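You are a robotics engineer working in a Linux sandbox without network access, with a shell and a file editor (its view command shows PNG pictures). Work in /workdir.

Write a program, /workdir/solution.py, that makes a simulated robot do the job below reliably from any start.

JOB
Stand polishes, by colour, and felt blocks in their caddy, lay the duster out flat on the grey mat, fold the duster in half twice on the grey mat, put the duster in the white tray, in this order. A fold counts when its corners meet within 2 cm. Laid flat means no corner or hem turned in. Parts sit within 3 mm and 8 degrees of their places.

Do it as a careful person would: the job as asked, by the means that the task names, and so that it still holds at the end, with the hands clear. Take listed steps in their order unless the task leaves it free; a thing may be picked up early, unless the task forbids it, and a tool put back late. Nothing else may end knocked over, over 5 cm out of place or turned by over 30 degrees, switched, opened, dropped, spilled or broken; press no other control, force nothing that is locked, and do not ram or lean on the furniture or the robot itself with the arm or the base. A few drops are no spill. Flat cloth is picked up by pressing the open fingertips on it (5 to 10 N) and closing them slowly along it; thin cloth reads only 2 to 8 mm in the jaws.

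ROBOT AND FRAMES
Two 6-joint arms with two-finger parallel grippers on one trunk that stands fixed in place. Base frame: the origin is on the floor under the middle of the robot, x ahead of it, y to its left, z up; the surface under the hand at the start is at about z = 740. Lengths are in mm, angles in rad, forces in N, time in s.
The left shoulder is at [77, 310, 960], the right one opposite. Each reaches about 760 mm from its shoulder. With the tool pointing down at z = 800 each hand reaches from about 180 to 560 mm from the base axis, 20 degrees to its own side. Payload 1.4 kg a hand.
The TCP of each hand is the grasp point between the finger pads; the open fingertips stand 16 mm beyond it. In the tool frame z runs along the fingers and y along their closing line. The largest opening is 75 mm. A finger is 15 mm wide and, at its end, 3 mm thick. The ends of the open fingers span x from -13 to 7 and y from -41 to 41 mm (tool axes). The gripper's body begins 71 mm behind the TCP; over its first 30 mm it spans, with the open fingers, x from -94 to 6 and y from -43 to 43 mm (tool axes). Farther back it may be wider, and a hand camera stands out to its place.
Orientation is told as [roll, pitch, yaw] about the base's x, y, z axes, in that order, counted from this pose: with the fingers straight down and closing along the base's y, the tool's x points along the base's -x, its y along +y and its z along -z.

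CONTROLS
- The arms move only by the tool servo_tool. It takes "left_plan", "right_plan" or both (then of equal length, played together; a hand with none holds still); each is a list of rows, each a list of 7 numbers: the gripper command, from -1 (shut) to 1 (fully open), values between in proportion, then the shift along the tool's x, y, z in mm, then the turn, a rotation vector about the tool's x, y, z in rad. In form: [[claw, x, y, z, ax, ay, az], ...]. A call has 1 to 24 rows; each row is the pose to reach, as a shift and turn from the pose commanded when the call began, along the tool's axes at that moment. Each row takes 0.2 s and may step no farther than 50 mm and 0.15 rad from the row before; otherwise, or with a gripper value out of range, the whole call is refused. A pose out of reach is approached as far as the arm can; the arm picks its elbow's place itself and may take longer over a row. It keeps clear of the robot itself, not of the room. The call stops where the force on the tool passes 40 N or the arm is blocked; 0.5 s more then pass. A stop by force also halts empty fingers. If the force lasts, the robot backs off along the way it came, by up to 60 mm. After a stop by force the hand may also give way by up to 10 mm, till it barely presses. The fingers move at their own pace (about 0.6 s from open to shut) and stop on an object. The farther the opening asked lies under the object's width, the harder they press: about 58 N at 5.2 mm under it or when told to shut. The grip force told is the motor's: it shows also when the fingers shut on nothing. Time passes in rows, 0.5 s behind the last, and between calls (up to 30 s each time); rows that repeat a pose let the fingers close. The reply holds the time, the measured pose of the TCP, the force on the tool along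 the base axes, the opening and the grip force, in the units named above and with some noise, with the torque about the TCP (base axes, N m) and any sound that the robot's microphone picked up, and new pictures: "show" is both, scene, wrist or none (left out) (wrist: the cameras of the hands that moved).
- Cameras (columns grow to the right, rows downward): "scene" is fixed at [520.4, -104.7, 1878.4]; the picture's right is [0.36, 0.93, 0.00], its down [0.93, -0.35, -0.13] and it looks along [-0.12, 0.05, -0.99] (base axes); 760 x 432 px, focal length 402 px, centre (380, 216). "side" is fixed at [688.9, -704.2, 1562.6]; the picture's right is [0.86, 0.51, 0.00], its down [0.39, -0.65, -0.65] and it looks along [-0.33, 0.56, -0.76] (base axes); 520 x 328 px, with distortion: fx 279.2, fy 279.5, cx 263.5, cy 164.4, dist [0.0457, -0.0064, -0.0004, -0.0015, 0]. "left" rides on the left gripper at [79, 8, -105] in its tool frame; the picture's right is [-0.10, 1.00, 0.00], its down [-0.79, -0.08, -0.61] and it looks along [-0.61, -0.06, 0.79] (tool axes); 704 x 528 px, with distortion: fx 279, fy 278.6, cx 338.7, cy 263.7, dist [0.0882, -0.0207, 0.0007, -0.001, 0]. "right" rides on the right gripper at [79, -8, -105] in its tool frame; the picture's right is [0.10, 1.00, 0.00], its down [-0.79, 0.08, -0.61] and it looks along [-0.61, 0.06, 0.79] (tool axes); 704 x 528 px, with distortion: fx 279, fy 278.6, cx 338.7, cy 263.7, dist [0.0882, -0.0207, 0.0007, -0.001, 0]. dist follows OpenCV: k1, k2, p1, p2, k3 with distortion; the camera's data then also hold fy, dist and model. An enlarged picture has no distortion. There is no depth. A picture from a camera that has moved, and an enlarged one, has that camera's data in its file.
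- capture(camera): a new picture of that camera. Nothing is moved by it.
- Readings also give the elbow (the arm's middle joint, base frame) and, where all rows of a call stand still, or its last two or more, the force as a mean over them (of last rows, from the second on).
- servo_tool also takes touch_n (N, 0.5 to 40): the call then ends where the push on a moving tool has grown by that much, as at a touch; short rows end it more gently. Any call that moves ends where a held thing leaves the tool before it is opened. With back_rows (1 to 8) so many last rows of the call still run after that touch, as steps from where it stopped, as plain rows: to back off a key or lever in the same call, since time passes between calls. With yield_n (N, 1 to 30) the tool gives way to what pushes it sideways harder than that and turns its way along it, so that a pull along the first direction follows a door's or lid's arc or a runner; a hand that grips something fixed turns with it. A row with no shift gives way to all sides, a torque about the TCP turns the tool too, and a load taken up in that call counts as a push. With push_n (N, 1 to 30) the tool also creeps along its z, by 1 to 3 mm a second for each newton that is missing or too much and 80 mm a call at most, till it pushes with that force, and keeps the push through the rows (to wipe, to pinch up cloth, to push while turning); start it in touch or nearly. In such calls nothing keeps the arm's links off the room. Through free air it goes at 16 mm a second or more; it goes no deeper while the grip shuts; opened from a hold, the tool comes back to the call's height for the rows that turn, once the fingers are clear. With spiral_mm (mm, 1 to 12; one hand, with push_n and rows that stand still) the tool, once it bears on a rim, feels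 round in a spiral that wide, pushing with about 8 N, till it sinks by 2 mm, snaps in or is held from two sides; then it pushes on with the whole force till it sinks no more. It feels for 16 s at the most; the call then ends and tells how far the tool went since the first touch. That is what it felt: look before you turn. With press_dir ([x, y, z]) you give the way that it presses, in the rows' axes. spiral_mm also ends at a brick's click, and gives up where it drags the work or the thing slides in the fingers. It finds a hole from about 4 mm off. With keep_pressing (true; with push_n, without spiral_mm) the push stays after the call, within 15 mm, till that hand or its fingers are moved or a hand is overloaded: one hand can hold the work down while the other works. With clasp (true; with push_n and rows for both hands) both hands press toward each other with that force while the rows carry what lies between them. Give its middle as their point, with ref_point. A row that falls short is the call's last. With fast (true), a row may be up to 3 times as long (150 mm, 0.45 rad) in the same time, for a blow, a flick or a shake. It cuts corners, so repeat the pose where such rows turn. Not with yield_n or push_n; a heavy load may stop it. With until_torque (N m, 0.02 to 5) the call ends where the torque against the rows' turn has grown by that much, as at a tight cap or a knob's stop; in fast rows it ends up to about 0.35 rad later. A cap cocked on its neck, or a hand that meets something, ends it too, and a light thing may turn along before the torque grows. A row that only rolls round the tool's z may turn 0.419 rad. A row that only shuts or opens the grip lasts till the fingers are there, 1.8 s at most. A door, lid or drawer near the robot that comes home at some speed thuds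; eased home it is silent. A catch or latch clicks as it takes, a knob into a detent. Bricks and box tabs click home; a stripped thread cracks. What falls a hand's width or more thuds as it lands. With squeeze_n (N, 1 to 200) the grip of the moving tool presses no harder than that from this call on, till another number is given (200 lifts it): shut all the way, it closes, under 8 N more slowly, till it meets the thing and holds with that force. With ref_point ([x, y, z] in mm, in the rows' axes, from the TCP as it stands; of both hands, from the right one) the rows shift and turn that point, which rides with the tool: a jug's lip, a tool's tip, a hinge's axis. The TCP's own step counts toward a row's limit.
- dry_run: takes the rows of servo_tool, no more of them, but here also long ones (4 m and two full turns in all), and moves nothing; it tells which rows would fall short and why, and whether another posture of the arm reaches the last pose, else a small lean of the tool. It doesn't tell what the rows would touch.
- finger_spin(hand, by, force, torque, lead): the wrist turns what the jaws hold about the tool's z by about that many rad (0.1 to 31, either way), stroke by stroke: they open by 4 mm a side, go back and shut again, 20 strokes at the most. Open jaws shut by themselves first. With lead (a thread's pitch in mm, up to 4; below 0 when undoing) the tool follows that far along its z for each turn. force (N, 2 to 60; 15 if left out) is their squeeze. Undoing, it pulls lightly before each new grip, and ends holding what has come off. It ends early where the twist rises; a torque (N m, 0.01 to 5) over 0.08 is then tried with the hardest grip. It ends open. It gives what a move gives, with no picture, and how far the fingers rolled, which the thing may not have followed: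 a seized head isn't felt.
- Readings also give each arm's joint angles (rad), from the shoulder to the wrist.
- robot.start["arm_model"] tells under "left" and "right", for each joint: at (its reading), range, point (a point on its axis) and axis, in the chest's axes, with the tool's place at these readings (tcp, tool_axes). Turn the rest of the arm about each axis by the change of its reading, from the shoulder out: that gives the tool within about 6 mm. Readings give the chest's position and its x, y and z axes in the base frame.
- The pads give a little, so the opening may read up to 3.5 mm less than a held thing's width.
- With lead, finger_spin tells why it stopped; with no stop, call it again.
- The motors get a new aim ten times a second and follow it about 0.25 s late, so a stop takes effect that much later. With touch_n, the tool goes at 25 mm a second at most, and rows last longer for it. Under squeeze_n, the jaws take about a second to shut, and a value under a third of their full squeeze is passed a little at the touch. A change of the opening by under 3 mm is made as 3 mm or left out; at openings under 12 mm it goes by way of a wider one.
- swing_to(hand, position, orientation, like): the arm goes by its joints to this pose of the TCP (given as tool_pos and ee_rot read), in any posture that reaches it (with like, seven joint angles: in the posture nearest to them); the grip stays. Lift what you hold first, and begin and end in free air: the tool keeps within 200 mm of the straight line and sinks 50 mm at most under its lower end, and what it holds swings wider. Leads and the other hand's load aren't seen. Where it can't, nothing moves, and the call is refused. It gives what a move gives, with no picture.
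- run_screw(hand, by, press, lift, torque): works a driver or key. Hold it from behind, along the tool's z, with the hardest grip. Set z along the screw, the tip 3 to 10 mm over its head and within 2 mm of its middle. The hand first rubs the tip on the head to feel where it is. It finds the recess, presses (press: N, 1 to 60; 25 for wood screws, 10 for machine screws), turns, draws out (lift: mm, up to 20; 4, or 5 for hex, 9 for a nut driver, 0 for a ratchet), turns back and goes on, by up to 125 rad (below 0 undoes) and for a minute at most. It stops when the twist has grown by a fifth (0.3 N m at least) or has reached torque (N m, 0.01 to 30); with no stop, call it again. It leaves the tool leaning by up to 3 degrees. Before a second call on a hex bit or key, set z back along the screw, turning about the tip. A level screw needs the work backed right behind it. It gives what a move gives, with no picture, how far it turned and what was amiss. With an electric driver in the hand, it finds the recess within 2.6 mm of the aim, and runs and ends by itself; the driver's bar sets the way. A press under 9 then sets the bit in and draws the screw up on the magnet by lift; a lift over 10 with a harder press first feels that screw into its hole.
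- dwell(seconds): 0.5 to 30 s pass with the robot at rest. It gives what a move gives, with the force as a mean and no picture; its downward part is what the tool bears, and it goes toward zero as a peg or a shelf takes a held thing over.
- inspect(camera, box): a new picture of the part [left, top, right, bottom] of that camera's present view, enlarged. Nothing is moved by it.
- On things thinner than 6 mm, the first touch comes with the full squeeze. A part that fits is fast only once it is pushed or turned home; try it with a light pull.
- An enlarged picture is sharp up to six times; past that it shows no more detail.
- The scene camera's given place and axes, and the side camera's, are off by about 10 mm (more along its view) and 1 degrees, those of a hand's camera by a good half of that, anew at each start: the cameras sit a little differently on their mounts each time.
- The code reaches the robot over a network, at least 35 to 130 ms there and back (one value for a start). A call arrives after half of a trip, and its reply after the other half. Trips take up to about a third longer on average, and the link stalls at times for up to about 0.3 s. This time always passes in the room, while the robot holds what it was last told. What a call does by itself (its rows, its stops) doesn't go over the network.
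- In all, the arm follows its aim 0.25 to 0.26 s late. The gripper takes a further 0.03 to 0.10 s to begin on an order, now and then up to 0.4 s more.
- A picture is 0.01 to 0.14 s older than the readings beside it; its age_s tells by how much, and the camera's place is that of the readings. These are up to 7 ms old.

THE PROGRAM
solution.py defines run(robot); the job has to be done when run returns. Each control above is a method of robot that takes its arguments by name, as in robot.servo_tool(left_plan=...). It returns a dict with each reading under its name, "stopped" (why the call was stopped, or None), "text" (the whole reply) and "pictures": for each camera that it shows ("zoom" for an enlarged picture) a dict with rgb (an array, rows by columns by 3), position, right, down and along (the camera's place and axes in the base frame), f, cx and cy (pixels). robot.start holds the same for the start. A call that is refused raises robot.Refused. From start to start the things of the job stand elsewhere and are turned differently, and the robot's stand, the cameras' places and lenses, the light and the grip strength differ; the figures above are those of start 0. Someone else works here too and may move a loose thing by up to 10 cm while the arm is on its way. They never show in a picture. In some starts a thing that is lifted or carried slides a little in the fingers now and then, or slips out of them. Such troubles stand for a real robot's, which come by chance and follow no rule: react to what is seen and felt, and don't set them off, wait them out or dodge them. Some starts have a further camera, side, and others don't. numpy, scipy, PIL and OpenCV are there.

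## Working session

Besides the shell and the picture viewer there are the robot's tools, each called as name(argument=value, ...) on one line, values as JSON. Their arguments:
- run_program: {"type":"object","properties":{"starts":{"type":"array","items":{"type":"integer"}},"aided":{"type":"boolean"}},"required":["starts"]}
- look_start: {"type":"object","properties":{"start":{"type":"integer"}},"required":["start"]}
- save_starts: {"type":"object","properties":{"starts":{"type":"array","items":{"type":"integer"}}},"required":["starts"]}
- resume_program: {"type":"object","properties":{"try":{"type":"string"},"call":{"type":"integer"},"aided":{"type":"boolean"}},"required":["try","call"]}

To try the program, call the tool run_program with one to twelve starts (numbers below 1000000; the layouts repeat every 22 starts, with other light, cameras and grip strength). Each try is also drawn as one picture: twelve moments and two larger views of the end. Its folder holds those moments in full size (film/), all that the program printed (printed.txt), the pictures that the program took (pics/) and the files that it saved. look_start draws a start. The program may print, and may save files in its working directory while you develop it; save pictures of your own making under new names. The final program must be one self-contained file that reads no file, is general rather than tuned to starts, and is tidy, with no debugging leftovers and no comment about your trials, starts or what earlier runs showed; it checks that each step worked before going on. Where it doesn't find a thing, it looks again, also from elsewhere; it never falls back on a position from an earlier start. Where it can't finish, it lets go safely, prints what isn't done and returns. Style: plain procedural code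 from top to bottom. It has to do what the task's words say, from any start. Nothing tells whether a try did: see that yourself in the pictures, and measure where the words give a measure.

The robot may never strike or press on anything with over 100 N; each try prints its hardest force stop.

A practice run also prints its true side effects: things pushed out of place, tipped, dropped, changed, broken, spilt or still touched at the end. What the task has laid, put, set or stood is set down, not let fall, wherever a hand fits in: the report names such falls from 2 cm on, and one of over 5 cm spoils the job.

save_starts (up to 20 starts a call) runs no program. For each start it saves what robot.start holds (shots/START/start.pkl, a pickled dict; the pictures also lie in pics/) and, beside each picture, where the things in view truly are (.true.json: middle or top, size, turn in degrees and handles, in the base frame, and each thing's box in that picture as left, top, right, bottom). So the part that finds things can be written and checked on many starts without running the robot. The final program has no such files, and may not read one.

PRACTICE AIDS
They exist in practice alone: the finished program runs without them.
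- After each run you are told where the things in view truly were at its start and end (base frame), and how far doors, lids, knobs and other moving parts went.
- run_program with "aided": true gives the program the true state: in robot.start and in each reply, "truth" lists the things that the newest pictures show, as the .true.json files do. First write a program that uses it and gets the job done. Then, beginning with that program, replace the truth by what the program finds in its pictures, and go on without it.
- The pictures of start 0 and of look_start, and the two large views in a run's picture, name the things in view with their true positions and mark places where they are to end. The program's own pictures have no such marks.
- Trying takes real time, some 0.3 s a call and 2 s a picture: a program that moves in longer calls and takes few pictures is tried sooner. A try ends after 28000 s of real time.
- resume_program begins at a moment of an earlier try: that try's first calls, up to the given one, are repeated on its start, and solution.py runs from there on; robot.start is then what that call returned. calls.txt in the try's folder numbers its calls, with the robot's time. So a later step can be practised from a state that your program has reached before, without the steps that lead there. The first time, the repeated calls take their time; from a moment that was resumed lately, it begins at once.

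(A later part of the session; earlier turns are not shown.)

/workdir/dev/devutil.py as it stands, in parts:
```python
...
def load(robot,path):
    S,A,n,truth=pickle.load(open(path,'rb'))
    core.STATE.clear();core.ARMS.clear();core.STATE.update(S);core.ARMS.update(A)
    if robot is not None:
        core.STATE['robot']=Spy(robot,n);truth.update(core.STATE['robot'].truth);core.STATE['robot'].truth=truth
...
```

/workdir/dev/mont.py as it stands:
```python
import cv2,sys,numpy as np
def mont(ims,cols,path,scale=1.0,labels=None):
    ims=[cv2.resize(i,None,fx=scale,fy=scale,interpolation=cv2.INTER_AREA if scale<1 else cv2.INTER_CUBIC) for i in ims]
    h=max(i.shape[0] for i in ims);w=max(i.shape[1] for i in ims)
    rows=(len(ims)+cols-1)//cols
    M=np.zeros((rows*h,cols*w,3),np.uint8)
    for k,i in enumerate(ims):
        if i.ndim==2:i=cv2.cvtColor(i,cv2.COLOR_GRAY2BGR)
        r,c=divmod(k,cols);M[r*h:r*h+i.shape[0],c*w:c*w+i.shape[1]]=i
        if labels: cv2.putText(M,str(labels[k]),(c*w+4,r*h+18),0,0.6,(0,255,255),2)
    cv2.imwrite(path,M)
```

```bash
cd /workdir/dev; cat src/70_duster_vision.py src/75_duster_handling.py src/80_folding.py; cat devutil.py; cat q; cat ../showr.sh showr.sh 2>/dev/null
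```

```text
# ---------------------------------------------------------------- seeing the duster

CLOTH_Z = 743.0


def yellowness(logs):
    """High on the duster; low on bench, mat, tray and robot."""
    return np.minimum(logs[..., 1] - logs[..., 2], 4 * (logs[..., 0] - logs[..., 1]) + 1.2)


def cloth_outline(view, low, high, step=1.0, z=CLOTH_Z):
    """The outline of the largest yellow patch in a rectangle, or None."""
    points = plan_grid(low, high, z, step)
    plan, seen = from_above(view, yellowness(log_colours(view)), points)
    clear = plan[seen & (plan > 0.7)]
    if len(clear) * step ** 2 < 4000:
        return None
    mask = (seen & (plan > max(0.55, 0.5 * np.median(clear)))).astype(np.uint8)
    mask = cv2.morphologyEx(mask, cv2.MORPH_OPEN, np.ones((3, 3), np.uint8))
    contour = max(cv2.findContours(mask, cv2.RETR_EXTERNAL, cv2.CHAIN_APPROX_NONE)[0], key=cv2.contourArea)[:, 0]
    outline = points[contour[:, 1], contour[:, 0], :2]
    return outline if area_of(outline) > 0 else outline[::-1]


def area_of(outline):
    x, y = np.asarray(outline).T
    return (x @ np.roll(y, -1) - y @ np.roll(x, -1)) / 2


def corner_indices(outline):
    """Where along an outline the corners of the largest quadrilateral inside it lie."""
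    hull = np.sort(cv2.convexHull(outline.astype(np.float32), returnPoints=False).ravel())
    points = outline[hull]
    best = (0, None)
    for i, j in itertools.combinations(range(len(hull)), 2):
        chord, offsets = points[j] - points[i], points - points[i]
        heights = chord[0] * offsets[:, 1] - chord[1] * offsets[:, 0]
        if np.ptp(heights) > best[0]:
            best = (np.ptp(heights), [i, j, heights.argmin(), heights.argmax()])
    return np.sort(hull[best[1]])


def describe_cloth(outline):
    """Corners and sides of an outline, counter-clockwise from the near right corner."""
    marks = corner_indices(outline)
    marks = np.roll(marks, -outline[marks].sum(1).argmin())
    sides = [np.roll(outline, -a, axis=0)[:(b - a) % len(outline) + 1] for a, b in zip(marks, np.roll(marks, -1))]
    return {"outline": outline, "corners": outline[marks], "sides": sides, "area": area_of(outline),
            "middle": outline[marks].mean(0)}


def see_duster():
    """Find the duster on the bench with the scene camera and describe it from close up."""
    middle = STATE["mat"][:2, 3]
    outline = cloth_outline(scene_view(), middle + [-270, -760], middle + [380, 400], 3.0)
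    if outline is None:
        return None
    low, high = outline.min(0) - 20, outline.max(0) + 20
    view = scene_view(low, high)
    outline = cloth_outline(view, low, high)
    return None if outline is None else dict(describe_cloth(outline), view=view)


def edge_at(side, distance):
    """The point of a side at a distance from its start (its end, if below zero), and the inward normal there."""
    along = (side - side[0]) @ unit(side[-1] - side[0])
    distance %= along[-1]
    point = side[np.argsort(np.abs(along - distance))[:9]].mean(0)
    return point, unit(side[-1] - side[0])[::-1] * [-1, 1]


# ---------------------------------------------------------------- handling cloth

TILTS = np.arange(0.4, 0.73, 0.04)
PINCH_FORCE = 7.0
STROKE_FORCE = 5.0


def leaned(tool, about, toward, angle):
    """The tool swung about a place, so that its fingers point more toward a level direction."""
    pivot = pose(place=about)
    return nudged(pivot, np.r_[0, 0, 0, np.cross(-UP, at(toward, 0)) * angle]) @ inverse(pivot) @ tool


def press_down(tools, force):
    """Set fingertips down on cloth from just above, and press."""
    move({hand: [shifted(tool, UP * 12)] for hand, tool in tools.items()}, 20)
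    settle({hand: reading_for(hand, shifted(tool, UP * 12)) for hand, tool in tools.items()}, 1.5, 2)
    follow({hand: [reading_for(hand, tool), pressing(hand, tool, force)] for hand, tool in tools.items()}, 8)


def hover(tools, opening):
    """Bring hands over their places, the fingers set."""
    set_jaws({hand: opening for hand in tools})
    travel({hand: raised(hand, tool, 900) for hand, tool in tools.items()})
    travel({hand: raised(hand, tool, 830) for hand, tool in tools.items()})


def pinch(tools, opening, force=PINCH_FORCE, lift=15):
    """Pinch a ridge up between the fingers and lift it a little."""
    hover(tools, opening)
    press_down(tools, force)
    set_jaws({hand: 0 for hand in tools}, int(opening / 4.5))
    move({hand: [shifted(tool, UP * lift)] for hand, tool in tools.items()}, 10)


def let_go(*hands):
    """Open the fingers where they are and draw them up out of the cloth."""
    tools = {hand: where(hand) for hand in hands}
    set_jaws({hand: 30 for hand in hands}, 4)
    move({hand: [shifted(tool, UP * 35), raised(hand, tool, tool[2, 3] + 90)] for hand, tool in tools.items()}, 15)


def stroke_path(hand, start, end):
    """Tool poses that draw the shut fingertips from one place to another."""
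    ahead = bearing_to(hand, (start + end) / 2)
    for swing in (0, 0.3, -0.3, 0.6, -0.6, 0.9, 1.2):
        for tilt in TILTS:
            path = [tip_pose(at(start + (end - start) * share, CLOTH_Z), ahead - SIDE[hand] * swing, tilt)
                    for share in (0, 0.5, 1)]
            if workable(hand, path, 0):
                return path
    return None


def stroke(paths):
    """Slide cloth along under the pressed fingertips."""
    hover({hand: path[0] for hand, path in paths.items()}, 0)
    press_down({hand: path[0] for hand, path in paths.items()}, STROKE_FORCE)
    follow({hand: [pressing(hand, tool, STROKE_FORCE) for tool in path[1:]] for hand, path in paths.items()}, 10)
    move({hand: [path[-1], shifted(path[-1], UP * 30)] for hand, path in paths.items()}, 8)


# ---------------------------------------------------------------- laying the duster out

DUSTER_SIZE = 300.0
SQUARE = np.array([[-1, -1], [1, -1], [1, 1], [-1, 1]]) * DUSTER_SIZE / 2


def on_mat(points, margin):
    return np.abs(apply(inverse(STATE["mat"]), np.c_[points, np.zeros(len(points))])[:, :2]).max() < MAT_HALF - margin


def side_dent(side):
    """How far a side of the outline strays from the straight line between its corners."""
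    along = unit(side[-1] - side[0])
    return np.abs((side - side[0]) @ [-along[1], along[0]]).max()


def lies_flat(cloth):
    corners = cloth["corners"]
    lengths = np.linalg.norm(corners - np.roll(corners, 1, axis=0), axis=1)
    diagonals = np.linalg.norm(corners[:2] - corners[2:], axis=1)
    return (lengths.min() > DUSTER_SIZE - 9 and diagonals.min() > DUSTER_SIZE * 2 ** 0.5 - 13
            and cloth["area"] > 0.955 * DUSTER_SIZE ** 2 and max(map(side_dent, cloth["sides"])) < 14)


def turn_of(corners):
    """The turn of the square that best fits four corners."""
    offsets = (corners - corners.mean(0)) @ [1, 1j]
    return np.angle(offsets @ (SQUARE @ [1, -1j]))


def drag_onto_mat(cloth):
    """Pinch the middle of the edge that faces the mat and draw the duster across."""
    middle = STATE["mat"][:2, 3]
    way = 1 if middle[1] > cloth["middle"][1] else -1
    side = cloth["sides"][1 + way]
    edge, inward = edge_at(side, np.linalg.norm(side[-1] - side[0]) / 2)
    start = edge + 22 * inward
    end = np.array([np.clip(start[0], middle[0] - 60, middle[0]), middle[1] + way * (DUSTER_SIZE / 2 - 22)])
    for share, swing, hand, tilt in itertools.product((1, 0.75, 0.5, 0.3), (0, 0.25, 0.5), HANDS, TILTS):
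        yaws = [-SIDE[hand] * (np.pi / 2 - swing) + wrapped(turn, np.pi) for turn in (heading(inward) + np.pi / 2, 0)]
        path = [tip_pose(at(start + (end - start) * share * part, CLOTH_Z), yaws[0] + (yaws[1] - yaws[0]) * part, tilt)
                for part in np.linspace(0, 1, 5)]
        if workable(hand, path, 30):
            break
    else:
        raise Unfinished("the duster lies out of reach")
    pinch({hand: path[0]}, 32)
    if width(hand) > 1.2:
        move({hand: [shifted(tool, UP * rise) for tool, rise in zip(path, (17, 17, 17, 15, 6))]}, 20)
    let_go(hand)
    park(hand)


def pull_corners(cloth):
    """Stroke a left and a right corner out to where they belong when the duster lies flat on the mat."""
    corners, middle = cloth["corners"], STATE["mat"][:2, 3] - [10, 0]
    turn = np.clip(turn_of(corners), -0.05, 0.05)
    goals = middle + np.clip(corners.mean(0) - middle, -8, 8) + 1.01 * SQUARE @ rot(UP * turn)[:2, :2].T
    outward = ((goals - corners) * SQUARE).sum(1)
    paths = {}
    for hand, choices in (("right", (0, 1)), ("left", (3, 2))):
        for k in sorted(choices, key=lambda k: -outward[k]):
            inset = 24 * unit(unit(corners[k - 1] - corners[k]) + unit(corners[k - 3] - corners[k]))
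            path = stroke_path(hand, corners[k] + inset, goals[k] - 24 * unit(SQUARE[k]))
            if path and hand not in paths:
                paths[hand] = path
    if paths:
        stroke(paths)
        park(*paths)


# ---------------------------------------------------------------- folding

# How a hanging cloth is laid down: distance still to go, and height of the fingertips.
DESCENT = [(230, 905), (215, 885), (175, 870), (115, 840), (60, 795), (25, 765), (0, 752)]


def leaning_path(hand, spots, yaw, tilt, toward, lean):
    """Poses through some spots, each leaned as near to the wish as reach and room allow; or None."""
    path = []
    for spot in spots:
        leans = sorted(np.arange(-0.6, 0.76, 0.1), key=lambda angle: abs(angle - lean))
        tools = (leaned(tip_pose(spot, yaw, tilt), spot, toward, angle) for angle in leans)
        path.append(next((tool for tool in tools if workable(hand, [tool], 30)), None))
        if path[-1] is None:
            return None
    return path


def fold_path(hand, start, end, yaw, tilt, trailing):
    """Poses that lift a pinched ridge till the cloth hangs, then lay it down trailing; or None."""
    for stretch in (1.0, 0.9, 0.8):
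        down = [at(end + trailing * stretch * left, z) for left, z in DESCENT]
        rise = leaning_path(hand, [at(start, 800), at(start, 860), (at(start, 905) + down[0]) / 2],
                            yaw, tilt, trailing, 0.1)
        descent = leaning_path(hand, down, yaw, tilt, trailing, 0.4)
        if rise and descent:
            return rise + descent
    return None


def fold_once(cloth):
    """Pinch both ends of the middle line, let the halves hang together and lay them down."""
    corners, middle = cloth["corners"], STATE["mat"][:2, 3]
    ends = {"right": corners[:2].mean(0), "left": corners[2:].mean(0)}
    across = unit(ends["left"] - ends["right"])
    trailing = np.array([across[1], -across[0]])
    grips, paths = {}, {}
    for hand, side in (("right", cloth["sides"][0]), ("left", cloth["sides"][2])):
        inward = -SIDE[hand] * across
        start = side[np.abs((side - ends[hand]) @ trailing).argmin()] + 21 * inward
        end = start + middle - [125, 0] - cloth["middle"]
        for tilt in TILTS[1:]:
            grips[hand] = tip_pose(at(start, CLOTH_Z), heading(inward), tilt)
            if workable(hand, [grips[hand]], 36):
                break
        paths[hand] = fold_path(hand, start, end, heading(inward), tilt, trailing)
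    pinch(grips, 36)
    move(paths, 15)
    let_go(*HANDS)
    park(*HANDS)


def fold_again(cloth, inset=75, opening=60, least_tilt=1):
    corners, middle = cloth["corners"], STATE["mat"][:2, 3]
    hem, crease = corners[1:3].mean(0), corners[[0, 3]].mean(0)
    ahead = unit(corners[2] + corners[3] - corners[0] - corners[1])[::-1] * [1, -1]
    trailing = np.array([-ahead[1], ahead[0]])
    start = cloth["middle"] + ahead * ((hem - cloth["middle"]) @ ahead - inset)
    end = start - trailing * 150
    for tilt, hand in itertools.product(TILTS[least_tilt:], sorted(HANDS, key=lambda hand: -SIDE[hand] * (middle[1] - 45))):
        grip = tip_pose(at(start, CLOTH_Z + 1), heading(ahead), tilt)
        path = workable(hand, [grip], opening) and fold_path(hand, start, end, heading(ahead), tilt, trailing)
        if path:
            break
    pinch({hand: grip}, opening)
    return hand, path


import pickle,numpy as np,core,cv2,time
np.set_printoptions(linewidth=200,suppress=True,precision=1)
class Spy:
    """Counts calls, keeps the newest truth, and logs."""
    def __init__(s,robot,n=0): s.r=robot;s.n=n;s.start=robot.start;s.Refused=robot.Refused;s.truth={};s.keep(robot.start);s.f=open('dev.txt','a');s.t=robot.start.get('time_s',0)
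    def keep(s,r):
        seen=set()
        for t in r.get('truth') or []:
            k=t['name']+('2' if t['name'] in seen else '');seen.add(t['name']);s.truth[k]=t
    def __getattr__(s,name):
        def f(**kw):
            r=getattr(s.r,name)(**kw);s.n+=1;s.keep(r);s.t=r.get('time_s',s.t)
            if r.get('stopped') or 'out of reach' in r['text'] or 'sound' in r['text']:
                log('call',s.n,name,'stopped:',r.get('stopped'),[l for l in r['text'].split('\n') if 'reach' in l or 'sound' in l])
            return r
        return f
def log(*a):
    s=core.STATE.get('robot')
    with open('dev.txt','a') as f: print('[%s %.0f]'%(getattr(s,'n','-'),getattr(s,'t',0)),*a,file=f)
def begin(robot):
    core.STATE.clear();core.ARMS.clear()
    core.STATE.update(robot=Spy(robot),reply=robot.start)
def save(name):
    S={k:v for k,v in core.STATE.items() if k!='robot'}
    pickle.dump((S,core.ARMS,core.STATE['robot'].n,core.STATE['robot'].truth),open(name+'.pkl','wb'));log('saved',name)
def load(robot,path):
    S,A,n,truth=pickle.load(open(path,'rb'))
    core.STATE.clear();core.ARMS.clear();core.STATE.update(S);core.ARMS.update(A)
    if robot is not None:
        core.STATE['robot']=Spy(robot,n);truth.update(core.STATE['robot'].truth);core.STATE['robot'].truth=truth
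def to_w(p):
    """true base frame -> the program's mat frame"""
    m=core.STATE['robot'].truth['grey mat']
    return core.apply(core.STATE['mat'],np.array(p,float)-m['top'])
def tool_text(h):
    r=core.STATE['reply'];T=core.where(h)
    return '%s tip %s w %.1f F %s lag %s'%(h,core.apply(T,[0,0,16]),core.width(h),np.array(r[h+'_force']),core.gap(core.ARMS[h]['command'],core.read_pose(h))[:3])
SN=[0]
def snap(name,low=None,high=None,hand=None):
    m=core.STATE['mat'][:2,3]
    low=m+[-270,-560] if low is None else np.array(low);high=m+[260,240] if high is None else np.array(high)
    v=core.scene_view(low,high)
    im=core.from_above(v,v['rgb'],core.plan_grid(low,high,742,1.3))[0]
    SN[0]+=1;cv2.imwrite('s%02d_%s.png'%(SN[0],name),im[...,::-1])
    d=core.STATE['robot'].truth.get('duster')
    if d: log(name,'corners',(to_w(d['own_corners'])-[m[0],m[1],742]).round().astype(int).tolist(),d['top_z'],d['lies_open'])
def wsnap(name,hand):
    v=core.hand_view(hand);SN[0]+=1;cv2.imwrite('s%02d_%s.png'%(SN[0],name),v['rgb'][:408,44:660,::-1])
def corners(): return to_w(core.STATE['robot'].truth['duster']['own_corners'])
# usage: showr.sh n 'grep-pattern' 'picture-regex' cols scale [cut]: the newest n runs
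cd /workdir; rm -f out/a.png; date; ds=$(ls runs | sort -V | tail -$1); shift
for d in $ds; do echo == $d; grep -E "$1" runs/$d/dev.txt | cut -d']' -f2- | cut -c1-${5:-130}; tail -3 runs/$d/printed.txt | cut -c1-200; done; cd dev; python3 - "$2" $3 $4 $ds <<'P'
import sys,glob,re
from mont import *
fs=[f for r in sys.argv[4:] for f in sorted(glob.glob('/workdir/runs/'+r+'/s[0-9]*.png')) if re.search(sys.argv[1],f.split('/')[-1])]
if fs: mont([cv2.imread(f) for f in fs],int(sys.argv[2]),'/workdir/out/a.png',float(sys.argv[3]),[f.split('/')[-2].replace('_start',':')+' '+f.split('/')[-1][4:-4] for f in fs])
Pcat: q: Is a directory
```

resume_program(try="047_start17", call=140, aided=true)

```text
start 17: the program ran to its end; ended at 312 s after 28 calls; force stops 0; side effects: none; picture: runs/048_start17/film.png
truly, at the start (base frame, mm): polish caddy middle [547.0, 505.0, 757.0], turned -78.0 degrees; coarse polish middle [371.0, 515.0, 786.0], turned 88.0 degrees; medium polish middle [374.0, 378.0, 786.0], turned -178.0 degrees; fine polish middle [378.0, 587.0, 786.0], turned -29.0 degrees; felt block middle [310.0, 519.0, 772.0], turned -108.0 degrees; felt block middle [445.0, 428.0, 772.0], turned -136.0 degrees; duster middle [393.0, -177.0, 740.0], its own corners [[241.0, -16.0, 735.0], [237.0, -318.0, 727.0], [537.0, -331.0, 741.0], [543.0, -30.0, 742.0]], 100% lying open; grey mat top [475.0, 170.0, 742.0], turned -90.0 degrees; white tray top [660.0, -178.0, 744.0], turned -83.0 degrees
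truly, at the end (base frame, mm): polish caddy middle [547.0, 505.0, 757.0], turned -78.0 degrees; coarse polish middle [371.0, 515.0, 786.0], turned 88.0 degrees; medium polish middle [374.0, 378.0, 786.0], turned -178.0 degrees; fine polish middle [378.0, 587.0, 786.0], turned -29.0 degrees; felt block middle [310.0, 519.0, 772.0], turned -108.0 degrees; felt block middle [445.0, 428.0, 772.0], turned -136.0 degrees; duster middle [422.0, 109.0, 748.0], its own corners [[507.0, 185.0, 743.0], [479.0, 167.0, 743.0], [486.0, 180.0, 744.0], [501.0, 180.0, 743.0]], 27% lying open; grey mat top [475.0, 170.0, 742.0], turned -90.0 degrees; white tray top [660.0, -178.0, 744.0], turned -83.0 degrees
```

resume_program(try="047_start17", call=140, aided=true)

```text
start 17: the program ran to its end; ended at 318 s after 30 calls; force stops 0; side effects: none; picture: runs/049_start17/film.png
truly, at the start (base frame, mm): polish caddy middle [547.0, 505.0, 757.0], turned -78.0 degrees; coarse polish middle [371.0, 515.0, 786.0], turned 88.0 degrees; medium polish middle [374.0, 378.0, 786.0], turned -178.0 degrees; fine polish middle [378.0, 587.0, 786.0], turned -29.0 degrees; felt block middle [310.0, 519.0, 772.0], turned -108.0 degrees; felt block middle [445.0, 428.0, 772.0], turned -136.0 degrees; duster middle [393.0, -177.0, 740.0], its own corners [[241.0, -16.0, 735.0], [237.0, -318.0, 727.0], [537.0, -331.0, 741.0], [543.0, -30.0, 742.0]], 100% lying open; grey mat top [475.0, 170.0, 742.0], turned -90.0 degrees; white tray top [660.0, -178.0, 744.0], turned -83.0 degrees
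truly, at the end (base frame, mm): polish caddy middle [547.0, 505.0, 757.0], turned -78.0 degrees; coarse polish middle [371.0, 515.0, 786.0], turned 88.0 degrees; medium polish middle [374.0, 378.0, 786.0], turned -178.0 degrees; fine polish middle [378.0, 587.0, 786.0], turned -29.0 degrees; felt block middle [310.0, 519.0, 772.0], turned -108.0 degrees; felt block middle [445.0, 428.0, 772.0], turned -136.0 degrees; duster middle [424.0, 105.0, 748.0], its own corners [[498.0, 187.0, 747.0], [489.0, 168.0, 743.0], [496.0, 175.0, 744.0], [500.0, 173.0, 745.0]], 26% lying open; grey mat top [475.0, 170.0, 742.0], turned -90.0 degrees; white tray top [660.0, -178.0, 744.0], turned -83.0 degrees
```

resume_program(try="047_start17", call=140, aided=true)

```text
start 17: the program ran to its end; ended at 316 s after 28 calls; force stops 0; side effects: none; picture: runs/050_start17/film.png
truly, at the start (base frame, mm): polish caddy middle [547.0, 505.0, 757.0], turned -78.0 degrees; coarse polish middle [371.0, 515.0, 786.0], turned 88.0 degrees; medium polish middle [374.0, 378.0, 786.0], turned -178.0 degrees; fine polish middle [378.0, 587.0, 786.0], turned -29.0 degrees; felt block middle [310.0, 519.0, 772.0], turned -108.0 degrees; felt block middle [445.0, 428.0, 772.0], turned -136.0 degrees; duster middle [393.0, -177.0, 740.0], its own corners [[241.0, -16.0, 735.0], [237.0, -318.0, 727.0], [537.0, -331.0, 741.0], [543.0, -30.0, 742.0]], 100% lying open; grey mat top [475.0, 170.0, 742.0], turned -90.0 degrees; white tray top [660.0, -178.0, 744.0], turned -83.0 degrees
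truly, at the end (base frame, mm): polish caddy middle [547.0, 505.0, 757.0], turned -78.0 degrees; coarse polish middle [371.0, 515.0, 786.0], turned 88.0 degrees; medium polish middle [374.0, 378.0, 786.0], turned -178.0 degrees; fine polish middle [378.0, 587.0, 786.0], turned -29.0 degrees; felt block middle [310.0, 519.0, 772.0], turned -108.0 degrees; felt block middle [445.0, 428.0, 772.0], turned -136.0 degrees; duster middle [451.0, 145.0, 749.0], its own corners [[477.0, 251.0, 744.0], [479.0, 232.0, 743.0], [487.0, 233.0, 744.0], [471.0, 245.0, 743.0]], 27% lying open; grey mat top [475.0, 170.0, 742.0], turned -90.0 degrees; white tray top [660.0, -178.0, 744.0], turned -83.0 degrees
```

```bash
cd /workdir; bash dev/showr.sh 3 'PARAM|gap|PT|F2|stopped' '.' 4 .7 210; sed -n 1,60p dev/exp.py
```

```text
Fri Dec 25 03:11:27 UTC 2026
== 048_start17
 PARAM {'s': 17, 'kind': 'across', 'opc': 34, 'insc': 18, 'tc': 0.45, 'order': 'C'}
 gap 48 [36, 36]
 PT W [2.0, 2.4] gB [-15, 19] gT [-16, 19] pred [[-8, -4], [0, 2]]
 F2 hang [14, 11] got [[15, 0], [28, 18]] [2.0, 2.2] max 33.3
== 049_start17
 PARAM {'s': 17, 'opc': 64, 'insc': 15, 'order': 'C', 'fc': 8}
 gap 35 [39, 39]
 PT W [2.5, 5.0] gB [-13, 19] gT [-13, 15] pred [[-6, -4], [-2, 4]]
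 F2 hang [6, 5] got [[4, -2], [9, 19]] [2.4, 4.5] max 21.0
== 050_start17
 PARAM {'s': 17, 'opc': 30, 'insc': 45, 'tc': 0.72, 'tilt': 0.72}
 gap 27 [32, 32]
 PT W [2.0, 6.6] gB [-15, 18] gT [-15, 19] pred [[-8, -1], [1, 8]]
 call 155 servo_tool stopped: stopped in row 18 (right hand): the held thing left the tool; the commanded pose is now the measured one []
 F2 hang [13, 7] got [[-16, 12], [-2, 19]] [2.0, 0.0] max 20.6
import core
from core import *
from devutil import *
KP=[]
def keepkp(h):
    r=STATE['reply'];q=read_joints(h);qc=ideal_joints(h,ARMS[h]['command'],q)[0];T,P,A=chain(h,q)
    tau=np.cross(A,T[:3,3]-P)@np.array(r[h+'_force'])/1000+A@np.array(r[h+'_wrist_torque'])
    log('kp',h,(q-qc)*1000,tau*10)
def pinch0(G,opening=32,force=7,rows=8,z=743,name='',above=True):
    """G: hand -> (xy,yaw,tilt)"""
    T={h:tip_pose(at(g[0],z),g[1],g[2]) for h,g in G.items()}
    set_jaws({h:opening for h in G})
    travel({h:raised(h,T[h],T[h][2,3]+90) for h in G})
    move({h:[shifted(T[h],UP*12)] for h in G},20)
    settle({h:reading_for(h,shifted(T[h],UP*12)) for h in G},1.5,2)
    follow({h:[reading_for(h,T[h]),pressing(h,T[h],force)] for h in G},8)
    for h in G: log(tool_text(h),'want',G[h][0]);keepkp(h)
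    set_jaws({h:0 for h in G},rows)
    for h in G: log(tool_text(h))
    move({h:[shifted(T[h],UP*15)] for h in G},10)
    for h in G:
        log(tool_text(h))
        if name: wsnap(name,h)
def release(G,opening=36,force=3,z=744,rows=6,name=''):
    T={h:tip_pose(at(g[0],z),g[1],g[2]) for h,g in G.items()}
    if force: follow({h:[reading_for(h,T[h]),pressing(h,T[h],force)] for h in G},8)
    else: move({h:[T[h]] for h in G},8)
    for h in G:
        log('rel',tool_text(h),'want',G[h][0])
        if name: wsnap(name,h)
    set_jaws({h:opening for h in G},rows)
    move({h:[shifted(T[h],UP*30),raised(h,T[h],T[h][2,3]+100)] for h in G},15)
def arc(G0,G1,height,z0=758,z1=752,n=12,speed=15):
    P={}
    for h in G0:
        a,b=G0[h],G1[h];P[h]=[]
        for s in np.linspace(0,1,n+1)[1:]:
            u=(1-np.cos(np.pi*s))/2*.5+s*.5
            xy=a[0]+(b[0]-a[0])*u
            P[h].append(tip_pose(at(xy,z0+(z1-z0)*u+height*np.sin(np.pi*s)**.8),a[1]+(b[1]-a[1])*u,a[2]+(b[2]-a[2])*u))
    move(P,speed)
def cal(robot):
    begin(robot)
    for h in HANDS: set_up_arm(h)
    park(*HANDS)
    calibrate_scene_camera()
    for h in HANDS: calibrate_arm(h)
    save('cal')
def msnap(name):
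    m=STATE['mat'][:2,3];snap(name,m+[-240,-240],m+[220,240])
def zsnap(name,hand,w=70):
    v=STATE['scene'];a=ARMS[hand]
    c=STATE.get('wc') or hand_view(hand);STATE['wc']=c
    u=project(c,[0,0,10],a['mount'])
    r=STATE['robot'].inspect(camera=hand,box=[int(u[0]-w*1.33),int(u[1]-w*1.2),int(u[0]+w*1.33),int(u[1]+w*.8)])
    SN[0]+=1;im=r['pictures']['zoom']['rgb'][...,::-1]
    cv2.imwrite('s%02d_%s.png'%(SN[0],name),cv2.resize(np.clip((im/255.)**.75*255,0,255).astype('uint8'),(400,300),interpolation=cv2.INTER_AREA))
def epinch(G,depth=22,opening=32,force=7,rows=8,z=743,name='',follow_in=1.0,lift=15,roll=0,verbose=True):
    """G: hand -> (edge point, inward unit, yaw, tilt): inner finger stands depth inside the edge"""
    T={};T1={}
```

View /workdir/out/a.png

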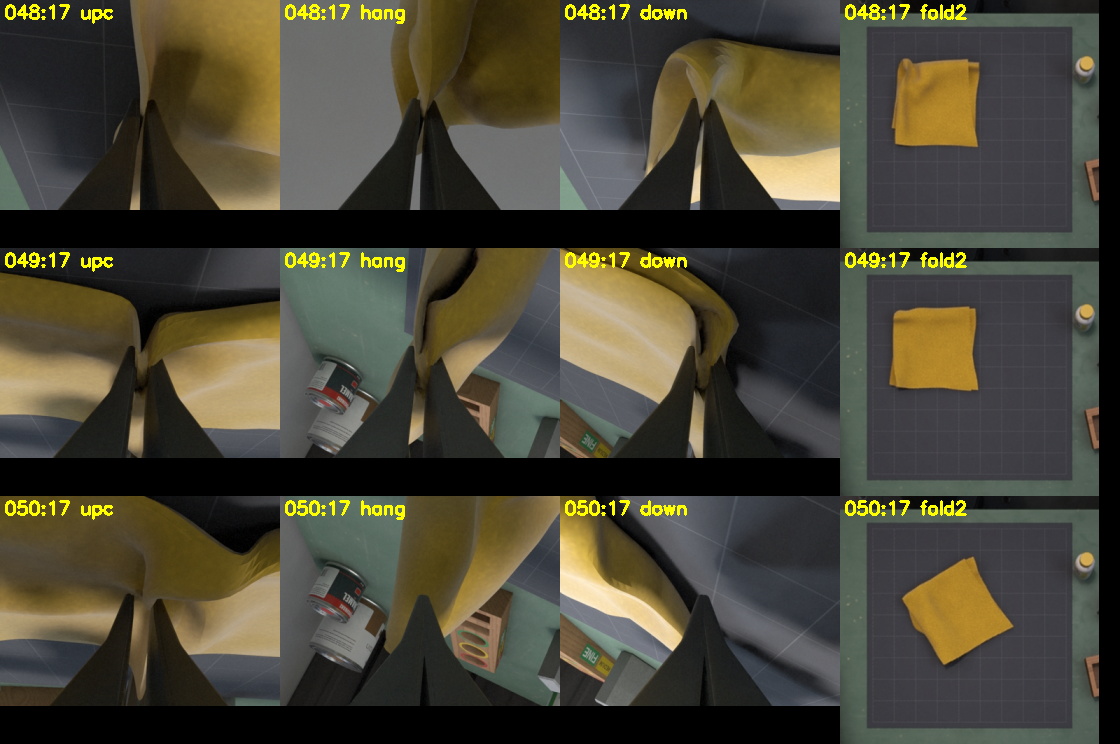

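```bash
cd /workdir; for d in runs/047_start* runs/041_start*; do echo $d; grep -E ' (F1|T|PT0|F2) ' $d/dev.txt | cut -d']' -f2- | cut -c1-200; done; grep -n "def errs" -A8 dev/exp.py; grep -n "def tb" -A4 dev/exp.py;  grep -n "def best_tilt" -A8 dev/exp.py; grep -n "def lay_out" -A16 dev/exp.py
```

```text
runs/047_start1
 F1 near-far L 10.5 R 4.1 | left-right near 303.2 far 301.9 | diag 306.3 298.7
 T near-far L 8.8 R 5.5 | left-right near 302.4 far 302.1 | diag 307.4 297.1
 PT0 B-T [[-5, -7], [-5, -1]] W [2.4, 1.8] roll [-0.1 -1. ] tip0 [[0, 2], [-3, -3]] tip1 [0, -4] gB [-16, 18] gT [-14, 14] pred [[-5, 3], [3, 13]]
 F2 down [[-1, -2], [12, 2]] got [[0, -2], [13, 3]] B-T [[1, -9], [14, -4]] [2.4, 1.8] max 15.2
runs/047_start11
 F1 near-far L 8.3 R 4.5 | left-right near 302.4 far 299.7 | diag 306.4 295.7
 T near-far L 8.8 R 5.9 | left-right near 302.3 far 300.2 | diag 307.4 295.1
 PT0 B-T [[-7, -5], [-5, -3]] W [2.7, 3.2] roll [-0.5 -0.3] tip0 [[-3, 0], [-2, -2]] tip1 [-1, -2] gB [-31, 21] gT [-21, 22] pred [[-23, -7], [0, -10]]
 F2 down [[-21, 4], [22, -25]] got [[-20, 4], [25, -23]] B-T [[-16, 9], [29, -18]] [2.5, 1.7] max 34.1
runs/047_start15
 F1 near-far L 8.1 R 3.3 | left-right near 303.4 far 301.7 | diag 306.3 298.7
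 T near-far L 7.3 R 4.6 | left-right near 302.2 far 301.1 | diag 306.3 297.1
 PT0 B-T [[-5, -5], [-4, -2]] W [3.0, 1.9] roll [-0.1 -0. ] tip0 [[-1, 0], [0, -1]] tip1 [1, 3] gB [-11, 20] gT [-13, 17] pred [[1, -2], [4, 8]]
 F2 down [[-1, 19], [8, 20]] got [[-1, 20], [11, 22]] B-T [[1, -1], [13, 1]] [2.7, 1.9] max 24.6
runs/047_start16
 F1 near-far L 7.3 R 5.4 | left-right near 302.7 far 303.0 | diag 307.7 298.1
 T near-far L 6.7 R 4.2 | left-right near 302.2 far 301.1 | diag 306.2 297.1
 PT0 B-T [[-5, -4], [-4, -1]] W [0.0, 1.7] roll [ 3.3 -0. ] tip0 [[12, 7], [0, -1]] tip1 [10, 0] gB [-1, -2] gT [-1, 1] pred [[-23, 32], [-11, 35]]
 F2 down [[89, -25], [69, 23]] got [[90, -26], [72, 24]] B-T [[13, -74], [-5, -24]] [0.0, 1.7] max 98.6
runs/047_start17
 F1 near-far L 7.3 R 3.6 | left-right near 302.7 far 301.4 | diag 305.6 298.4
 T near-far L 7.5 R 4.1 | left-right near 299.0 far 299.1 | diag 303.0 295.1
 PT0 B-T [[-4, -6], [-4, 0]] W [2.0, 2.0] roll [-0.2 -0.4] tip0 [[-1, 1], [-1, -2]] tip1 [0, -1] gB [-17, 16] gT [-26, 24] pred [[-6, -10], [1, -3]]
 F2 down [[27, 1], [40, -14]] got [[28, 1], [37, -12]] B-T [[-7, 9], [2, -4]] [2.0, 2.1] max 38.9
runs/047_start2
 F1 near-far L 19.8 R 14.3 | left-right near 301.5 far 301.1 | diag 315.7 287.0
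 T near-far L 22.7 R 16.4 | left-right near 298.0 far 297.4 | diag 314.0 281.3
 PT0 B-T [[-17, 15], [-16, -3]] W [1.7, 2.0] roll [-0.   0.3] tip0 [[0, 1], [1, 1]] tip1 [1, 2] gB [-14, 12] gT [-15, 8] pred [[-4, 9], [24, -8]]
 F2 down [[0, -2], [48, -29]] got [[1, -1], [46, -28]] B-T [[-24, 27], [21, 0]] [1.7, 2.0] max 53.9
runs/047_start3
 F1 near-far L 4.1 R 2.2 | left-right near 302.8 far 303.0 | diag 304.8 301.0
 T near-far L 4.1 R 3.7 | left-right near 301.6 far 300.7 | diag 303.8 298.5
 PT0 B-T [[-3, -2], [-2, -3]] W [0.0, 0.0] roll [ 4.3 -0.2] tip0 [[15, 25], [-1, -2]] tip1 [17, -1] gB [0, -1] gT [0, -1] pred [[-30, 39], [-26, 38]]
 F2 down [[301, 17], [302, 16]] got [[301, 16], [303, 14]] B-T [[-3, -2], [-1, -4]] [0.0, 0.0] max 304.5
runs/047_start5
 F1 near-far L 8.8 R 5.7 | left-right near 302.5 far 301.8 | diag 306.1 298.3
 T near-far L 8.8 R 5.7 | left-right near 302.1 far 301.0 | diag 306.2 297.0
 PT0 B-T [[-5, -7], [-4, -4]] W [3.4, 2.0] roll [-0.3  0.3] tip0 [[-1, 1], [1, -2]] tip1 [1, 0] gB [-15, 19] gT [-13, 16] pred [[-6, 4], [2, 8]]
 F2 down [[0, 3], [14, 7]] got [[0, 3], [14, 7]] B-T [[1, -10], [15, -6]] [3.4, 2.0] max 16.2
runs/041_start1
 F1 near-far L 6.4 R 5.4 | left-right near 302.6 far 301.2 | diag 305.4 298.4
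 T near-far L 6.2 R 4.7 | left-right near 298.0 far 296.2 | diag 301.1 293.1
 PT0 B-T [[5, -2], [3, 3]]
 F2 got [[7, -13], [5, -4]] max 15.7
runs/041_start11
 F1 near-far L 6.4 R 5.7 | left-right near 303.0 far 300.4 | diag 304.6 298.7
 T near-far L 5.9 R 4.6 | left-right near 288.2 far 284.5 | diag 289.4 283.3
 PT0 B-T [[5, -1], [1, 4]]
 F2 got [[2, -29], [-6, -33]] max 46.3
runs/041_start15
 F1 near-far L 8.4 R 5.5 | left-right near 303.1 far 299.0 | diag 304.0 298.0
 T near-far L 7.1 R 4.7 | left-right near 294.3 far 292.7 | diag 297.4 289.5
 PT0 B-T [[5, -4], [3, 3]]
 F2 got [[13, -11], [6, 20]] max 98.1
runs/041_start16
 F1 near-far L 7.0 R 5.7 | left-right near 303.0 far 302.3 | diag 304.6 300.6
 T near-far L 5.2 R 6.0 | left-right near 291.2 far 292.6 | diag 295.4 288.4
 PT0 B-T [[3, -3], [4, 4]]
 F2 got [[9, -7], [-10, 20]] max 31.4
runs/041_start17
 F1 near-far L 4.7 R 4.6 | left-right near 303.4 far 301.1 | diag 304.2 300.3
 T near-far L 5.1 R 4.7 | left-right near 294.0 far 293.1 | diag 297.1 290.0
 PT0 B-T [[4, -1], [3, 3]]
runs/041_start2
 F1 near-far L 6.6 R 6.6 | left-right near 303.7 far 302.2 | diag 305.4 300.4
 T near-far L 5.2 R 5.8 | left-right near 291.5 far 289.1 | diag 291.9 288.7
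 PT0 B-T [[3, -3], [0, 5]]
runs/041_start3
 F1 near-far L 4.7 R 6.4 | left-right near 303.0 far 301.4 | diag 303.5 300.7
 T near-far L 3.6 R 5.5 | left-right near 292.6 far 294.1 | diag 293.9 292.7
 PT0 B-T [[0, -2], [1, 5]]
 F2 got [[7, -18], [10, -9]] max 19.7
runs/041_start5
 F1 near-far L 7.9 R 6.4 | left-right near 303.1 far 301.3 | diag 303.7 300.6
 T near-far L 8.2 R 4.9 | left-right near 298.2 far 297.9 | diag 300.4 295.6
 PT0 B-T [[3, -7], [2, 4]]
runs/041_start7
 F1 near-far L 9.7 R 6.1 | left-right near 303.9 far 301.1 | diag 303.5 301.4
 T near-far L 9.7 R 5.5 | left-right near 297.2 far 297.1 | diag 298.5 295.8
 PT0 B-T [[2, -9], [1, 5]]
 F2 got [[-1, -34], [-35, -41]] max 68.5
runs/041_start9
 F1 near-far L 5.8 R 4.6 | left-right near 303.7 far 301.3 | diag 304.5 300.5
 T near-far L 5.2 R 4.1 | left-right near 291.2 far 290.5 | diag 293.3 288.4
 PT0 B-T [[3, -3], [2, 3]]
107:def errs():
108-    c=corners();D=lambda i,j:round(float(np.linalg.norm(c[i]-c[j])),1)
109-    return 'near-far L %s R %s | left-right near %s far %s | diag %s %s'%(D(0,3),D(1,2),D(0,1),D(2,3),D(0,2),D(1,3))
110-def fold1(inset=40,opening=36,tilt=.45,name=''):
111-    m=STATE['mat'][:2,3]
112-    d=see_duster();c=d['corners']
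113-    a=(c[0]+c[1])/2;b=(c[2]+c[3])/2;u=unit(b-a);n=np.array([u[1],-u[0]])
114-    G={'left':(b-u*inset,heading(-u),tilt),'right':(a+u*inset,heading(u),tilt)}
115-    pinch0(G,opening=opening,z=743,name=name and 'p')
324:def tb():
325-    STATE['robot'].capture(camera='scene');c=corners()[:,:2];return c
326-def ptrial(seq,op,force,opl=50,ins=18,insl=20,rate=4.5,final=False,tilt=.62,endx=-110):
327-    m=STATE['mat'][:2,3];d=see_duster();c=d['corners'];c0=corners()[:,:2]
328-    tr=unit(c[1]-c[0]);across=np.array([-tr[1],tr[0]]);mids={'right':c[:2].mean(0),'left':.6*c[:2].mean(0)+.4*c[2:].mean(0)}
209:def best_tilt(h,spot,yaw,wish,opening=0,lo=-.3,hi=1.2):
210-    for t in sorted(np.arange(lo,hi,.05),key=lambda t:abs(t-wish)):
211-        T=tip_pose(spot,yaw,t)
212-        if workable(h,[T],opening): return T
213-    log('no tilt',h,spot,yaw);raise Unfinished('reach')
214-def foldB2(off=15,op_far=44,op_near=30,in_far=26,in_near=16,look=True,pull=4):
215-    m=STATE['mat'][:2,3];d=see_duster();c=d['corners'];log(cloth_text(d))
216-    u=unit(c[2]+c[3]-c[0]-c[1]);n=np.array([u[1],-u[0]])
217-    far,near=('left','right') if m[1]>70 else ('right','left')
167:def lay_out():
168-    m=STATE['mat'][:2,3]
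169-    for it in range(9):
170-        d=see_duster();log(cloth_text(d))
171-        if it: msnap('lay')
172-        if lies_flat(d) and on_mat(d['outline'],8) and abs(turn_of(d['corners']))<.1: return True
173-        if abs(d['middle'][1]-m[1])>75: drag_onto_mat(d)
174-        else: pull_corners(d)
175-def dpinch(h,p,yaw,tilt,opening,force,name='d'):
176-    T=tip_pose(at(p,744),yaw,tilt)
177-    hover({h:T},opening);press_down({h:T},force)
178-    set_jaws({h:0},int(opening/4.5));w=[width(h)]
179-    move({h:[shifted(T,UP*12)]},8);w.append(width(h))
180-    move({h:[shifted(T,UP*30)]},8);w.append(width(h));wsnap(name,h)
181-    log('dpinch',h,opening,force,tilt,w)
182-    return T
183-def ctext():
```

```bash
cd /workdir; ls runs | tr '\n' ' ' | cut -c1-3000; echo; ls runs/039_start0 runs/017_start0 2>/dev/null | head -40; cat dev/mont.py; cat dev/src/40_camera.py | sed -n 1,95p
```

```text
003_start3 004_start11 004_start15 004_start4 005_start0 005_start17 005_start3 006_start15 007_start15 008_start15 009_start14 009_start15 009_start9 010_start15 011_start15 012_start11 012_start14 012_start15 012_start3 012_start4 012_start9 013_start15 014_start15 015_start15 016_start15 017_start0 017_start1 017_start10 017_start11 017_start16 017_start2 017_start20 017_start21 017_start4 017_start5 017_start7 017_start9 018_start9 019_start9 020_start9 021_start1 021_start10 021_start11 021_start16 021_start2 021_start21 021_start4 021_start5 022_start1 023_start1 024_start1 025_start1 026_start1 027_start1 028_start1 029_start1 030_start1 031_start1 032_start1 033_start1 034_start1 035_start1 036_start1 037_start1 038_start1 039_start1 039_start11 039_start14 039_start15 039_start16 039_start17 039_start2 039_start21 039_start3 039_start5 039_start7 039_start9 040_start1 041_start1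 041_start11 041_start15 041_start16 041_start17 041_start2 041_start3 041_start5 041_start7 041_start9 042_start1 042_start15 042_start17 042_start2 042_start5 042_start7 042_start9 043_start1 044_start1 045_start17 046_start1 047_start1 047_start11 047_start15 047_start16 047_start17 047_start2 047_start3 047_start5 048_start17 049_start17 050_start17 

runs/017_start0:
cal.pkl
calls.txt
dev.txt
film
film.png
pics
printed.txt
s01_lay.png
s02_lay.png
s03_lay.png
s04_lay.png
s05_lay.png
s06_lay.png
s07_lay.png
s08_lay.png
solution.py
import cv2,sys,numpy as np
def mont(ims,cols,path,scale=1.0,labels=None):
    ims=[cv2.resize(i,None,fx=scale,fy=scale,interpolation=cv2.INTER_AREA if scale<1 else cv2.INTER_CUBIC) for i in ims]
    h=max(i.shape[0] for i in ims);w=max(i.shape[1] for i in ims)
    rows=(len(ims)+cols-1)//cols
    M=np.zeros((rows*h,cols*w,3),np.uint8)
    for k,i in enumerate(ims):
        if i.ndim==2:i=cv2.cvtColor(i,cv2.COLOR_GRAY2BGR)
        r,c=divmod(k,cols);M[r*h:r*h+i.shape[0],c*w:c*w+i.shape[1]]=i
        if labels: cv2.putText(M,str(labels[k]),(c*w+4,r*h+18),0,0.6,(0,255,255),2)
    cv2.imwrite(path,M)
# ---------------------------------------------------------------- pictures

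def camera_pose(picture):
    axes = np.array([picture["right"], picture["down"], picture["along"]]).T
    return pose(squared_up(axes), picture["position"])


def project(view, points, camera=None):
    """Pixels of points in a view."""
    camera = view["pose"] if camera is None else camera
    local = (np.asarray(points, float) - camera[:3, 3]) @ camera[:3, :3]
    depth = np.maximum(local[..., 2], 1e-3)
    x, y = local[..., 0] / depth, local[..., 1] / depth
    if view.get("dist") is not None:
        k1, k2, p1, p2, k3 = view["dist"]
        r = np.minimum(x * x + y * y, 3.0)
        gain = 1 + r * (k1 + r * (k2 + r * k3))
        x, y = (x * gain + 2 * p1 * x * y + p2 * (r + 2 * x * x),
                y * gain + p1 * (r + 2 * y * y) + 2 * p2 * x * y)
    pixels = np.stack([view["cx"] + view["f"] * x, view["cy"] + view.get("fy", view["f"]) * y], -1)
    return np.clip(pixels, -1e4, 1e4)


def inside(view, pixels, margin=3):
    rows, columns = view["rgb"].shape[:2]
    return ((pixels >= margin) & (pixels < [columns - 1 - margin, rows - 1 - margin])).all(-1)


def sample(image, pixels):
    return map_coordinates(image, [pixels[..., 1], pixels[..., 0]], order=1, mode="nearest")


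def log_colours(view, blur=0.7):
    return np.log(gaussian_filter(view["rgb"].astype(np.float32), (blur, blur, 0)) + 4)


def greenness(logs):
    return logs[..., 1] - 0.3 * logs[..., 0] - 0.7 * logs[..., 2]


def plan_grid(low, high, z, step):
    """Points of a level rectangle; rows run along x, columns along y."""
    x, y = np.meshgrid(np.arange(low[0], high[0], step), np.arange(low[1], high[1], step), indexing="ij")
    return np.stack([x, y, np.full_like(x, z, dtype=float)], -1)


def from_above(view, image, points):
    """A view's image redrawn on a grid of points, and where the view holds them."""
    pixels = project(view, points).astype(np.float32)
    plan = cv2.remap(image, pixels[..., 0], pixels[..., 1], cv2.INTER_LINEAR, borderMode=cv2.BORDER_REPLICATE)
    return plan, inside(view, pixels, 1)


def scene_view(low=None, high=None, top=MAT_Z):
    """A picture from the scene camera, enlarged to a rectangle of the bench if one is given."""
    if low is None:
        picture = STATE["robot"].capture(camera="scene")["pictures"]["scene"]
    else:
        whole = STATE["scene"]
        pixels = project(whole, list(itertools.product((low[0], high[0]), (low[1], high[1]), (BENCH_Z, top))))
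        size = np.array(whole["rgb"].shape[1::-1])
        first = np.clip(np.floor(pixels.min(0)), 0, size - 24)
        last = np.clip(np.ceil(pixels.max(0)), first + 24, size)
        picture = STATE["robot"].inspect(camera="scene", box=[int(v) for v in (*first, *last)])["pictures"]["zoom"]
    return dict(picture, pose=STATE["scene"]["pose"])


def hand_view(hand):
    """A picture from a hand's camera, with the camera's calibrated pose."""
    picture = STATE["robot"].capture(camera=hand)["pictures"][hand]
    q = read_joints(hand)
    return dict(picture, pose=true_pose(hand, q) @ ARMS[hand]["mount"], joints=q, hand=hand)


def clear_of_gripper(view, pixels):
    """Which pixels of a view lie in the picture and off the hand's own outline."""
    free = inside(view, pixels, 5)
    if "hand" in view:
        half = width(view["hand"]) / 2
        mask = np.zeros(view["rgb"].shape[:2], np.uint8)
        fingers = [[(x, s * (half + y), z) for x, y, z in FINGER_HULL] for s in (1, -1)]
        for hull in [*fingers, PALM_HULL]:
            outline = project(view, hull, ARMS[view["hand"]]["mount"])
            cv2.fillConvexPoly(mask, cv2.convexHull(np.round(outline).astype(np.int32)), 1)
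        mask[int(project(view, PALM_HULL, ARMS[view["hand"]]["mount"])[:, 1].max()):] = 1
        free[free] = mask[pixels[free][:, 1].astype(int), pixels[free][:, 0].astype(int)] == 0
    return free


def find_edges(view, image, points, along, toward, reach, ridge=False):
    """Seek, across each piece of a projected line, the strongest rise (or ridge).

    A rise counts in the direction toward. Returns the points that could be
    sought, the pixels found, the normals in the picture and the strengths.
    """
```

```bash
cd /workdir/dev; cat > /tmp/v.py <<'P'
import sys; sys.path.insert(0,'/workdir/dev')
from mont import *
import glob,json
ims=[];L=[]
for r in ['017_start0','017_start20']:
    fs=sorted(glob.glob('/workdir/runs/%s/pics/*zoom.png'%r))
    print(r,len(fs),[f.split('/')[-1][:3] for f in fs][:8])
    fs=sorted(glob.glob('/workdir/runs/%s/s0*.png'%r))[:3]
    for f in fs: ims.append(cv2.imread(f));L.append(r+f[-11:-4])
for s in (0,22,20):
    f=glob.glob('/workdir/shots/%d/pics/*scene.png'%s)[0];im=cv2.imread(f)
    t=json.load(open(f[:-4]+'.true.json'));t=[x for k in t.values() if isinstance(k,list) for x in k if isinstance(x,dict) and x.get('name')=='duster'][0]
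    print(s,t)
    b=t['box'];c=[(b[0]+b[2])//2,(b[1]+b[3])//2];c=[int(v) for v in c]
    ims.append(cv2.resize(im[max(0,c[1]-70):c[1]+70,max(0,c[0]-70):c[0]+70],(354,354),interpolation=cv2.INTER_CUBIC));L.append(s)
mont(ims,3,'/workdir/out/a.png',.9,L)
P
python3 /tmp/v.py
```

```text
017_start0 18 ['003', '076', '092', '093', '110', '111', '128', '129']
017_start20 18 ['003', '075', '097', '098', '114', '115', '129', '130']
0 {'name': 'duster', 'centre': [405.0, -380.0, 750.0], 'corners': [[315.0, -250.0, 741.0], [282.0, -456.0, 741.0], [477.0, -502.0, 741.0], [502.0, -267.0, 741.0]], 'top_z': 781.0, 'own_corners': [[315.0, -250.0, 741.0], [282.0, -456.0, 741.0], [477.0, -502.0, 741.0], [502.0, -267.0, 741.0]], 'lies_open': 0.52, 'box': [231, 223, 324, 311]}
22 {'name': 'duster', 'centre': [405.0, -380.0, 750.0], 'corners': [[315.0, -250.0, 741.0], [282.0, -456.0, 741.0], [477.0, -502.0, 741.0], [502.0, -267.0, 741.0]], 'top_z': 781.0, 'own_corners': [[315.0, -250.0, 741.0], [282.0, -456.0, 741.0], [477.0, -502.0, 741.0], [502.0, -267.0, 741.0]], 'lies_open': 0.52, 'box': [223, 219, 317, 308]}
20 {'name': 'duster', 'centre': [405.0, -280.0, 750.0], 'corners': [[315.0, -150.0, 741.0], [282.0, -356.0, 741.0], [477.0, -402.0, 741.0], [502.0, -167.0, 741.0]], 'top_z': 781.0, 'own_corners': [[315.0, -150.0, 741.0], [282.0, -356.0, 741.0], [477.0, -402.0, 741.0], [502.0, -167.0, 741.0]], 'lies_open': 0.52, 'box': [216, 213, 308, 299]}
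```

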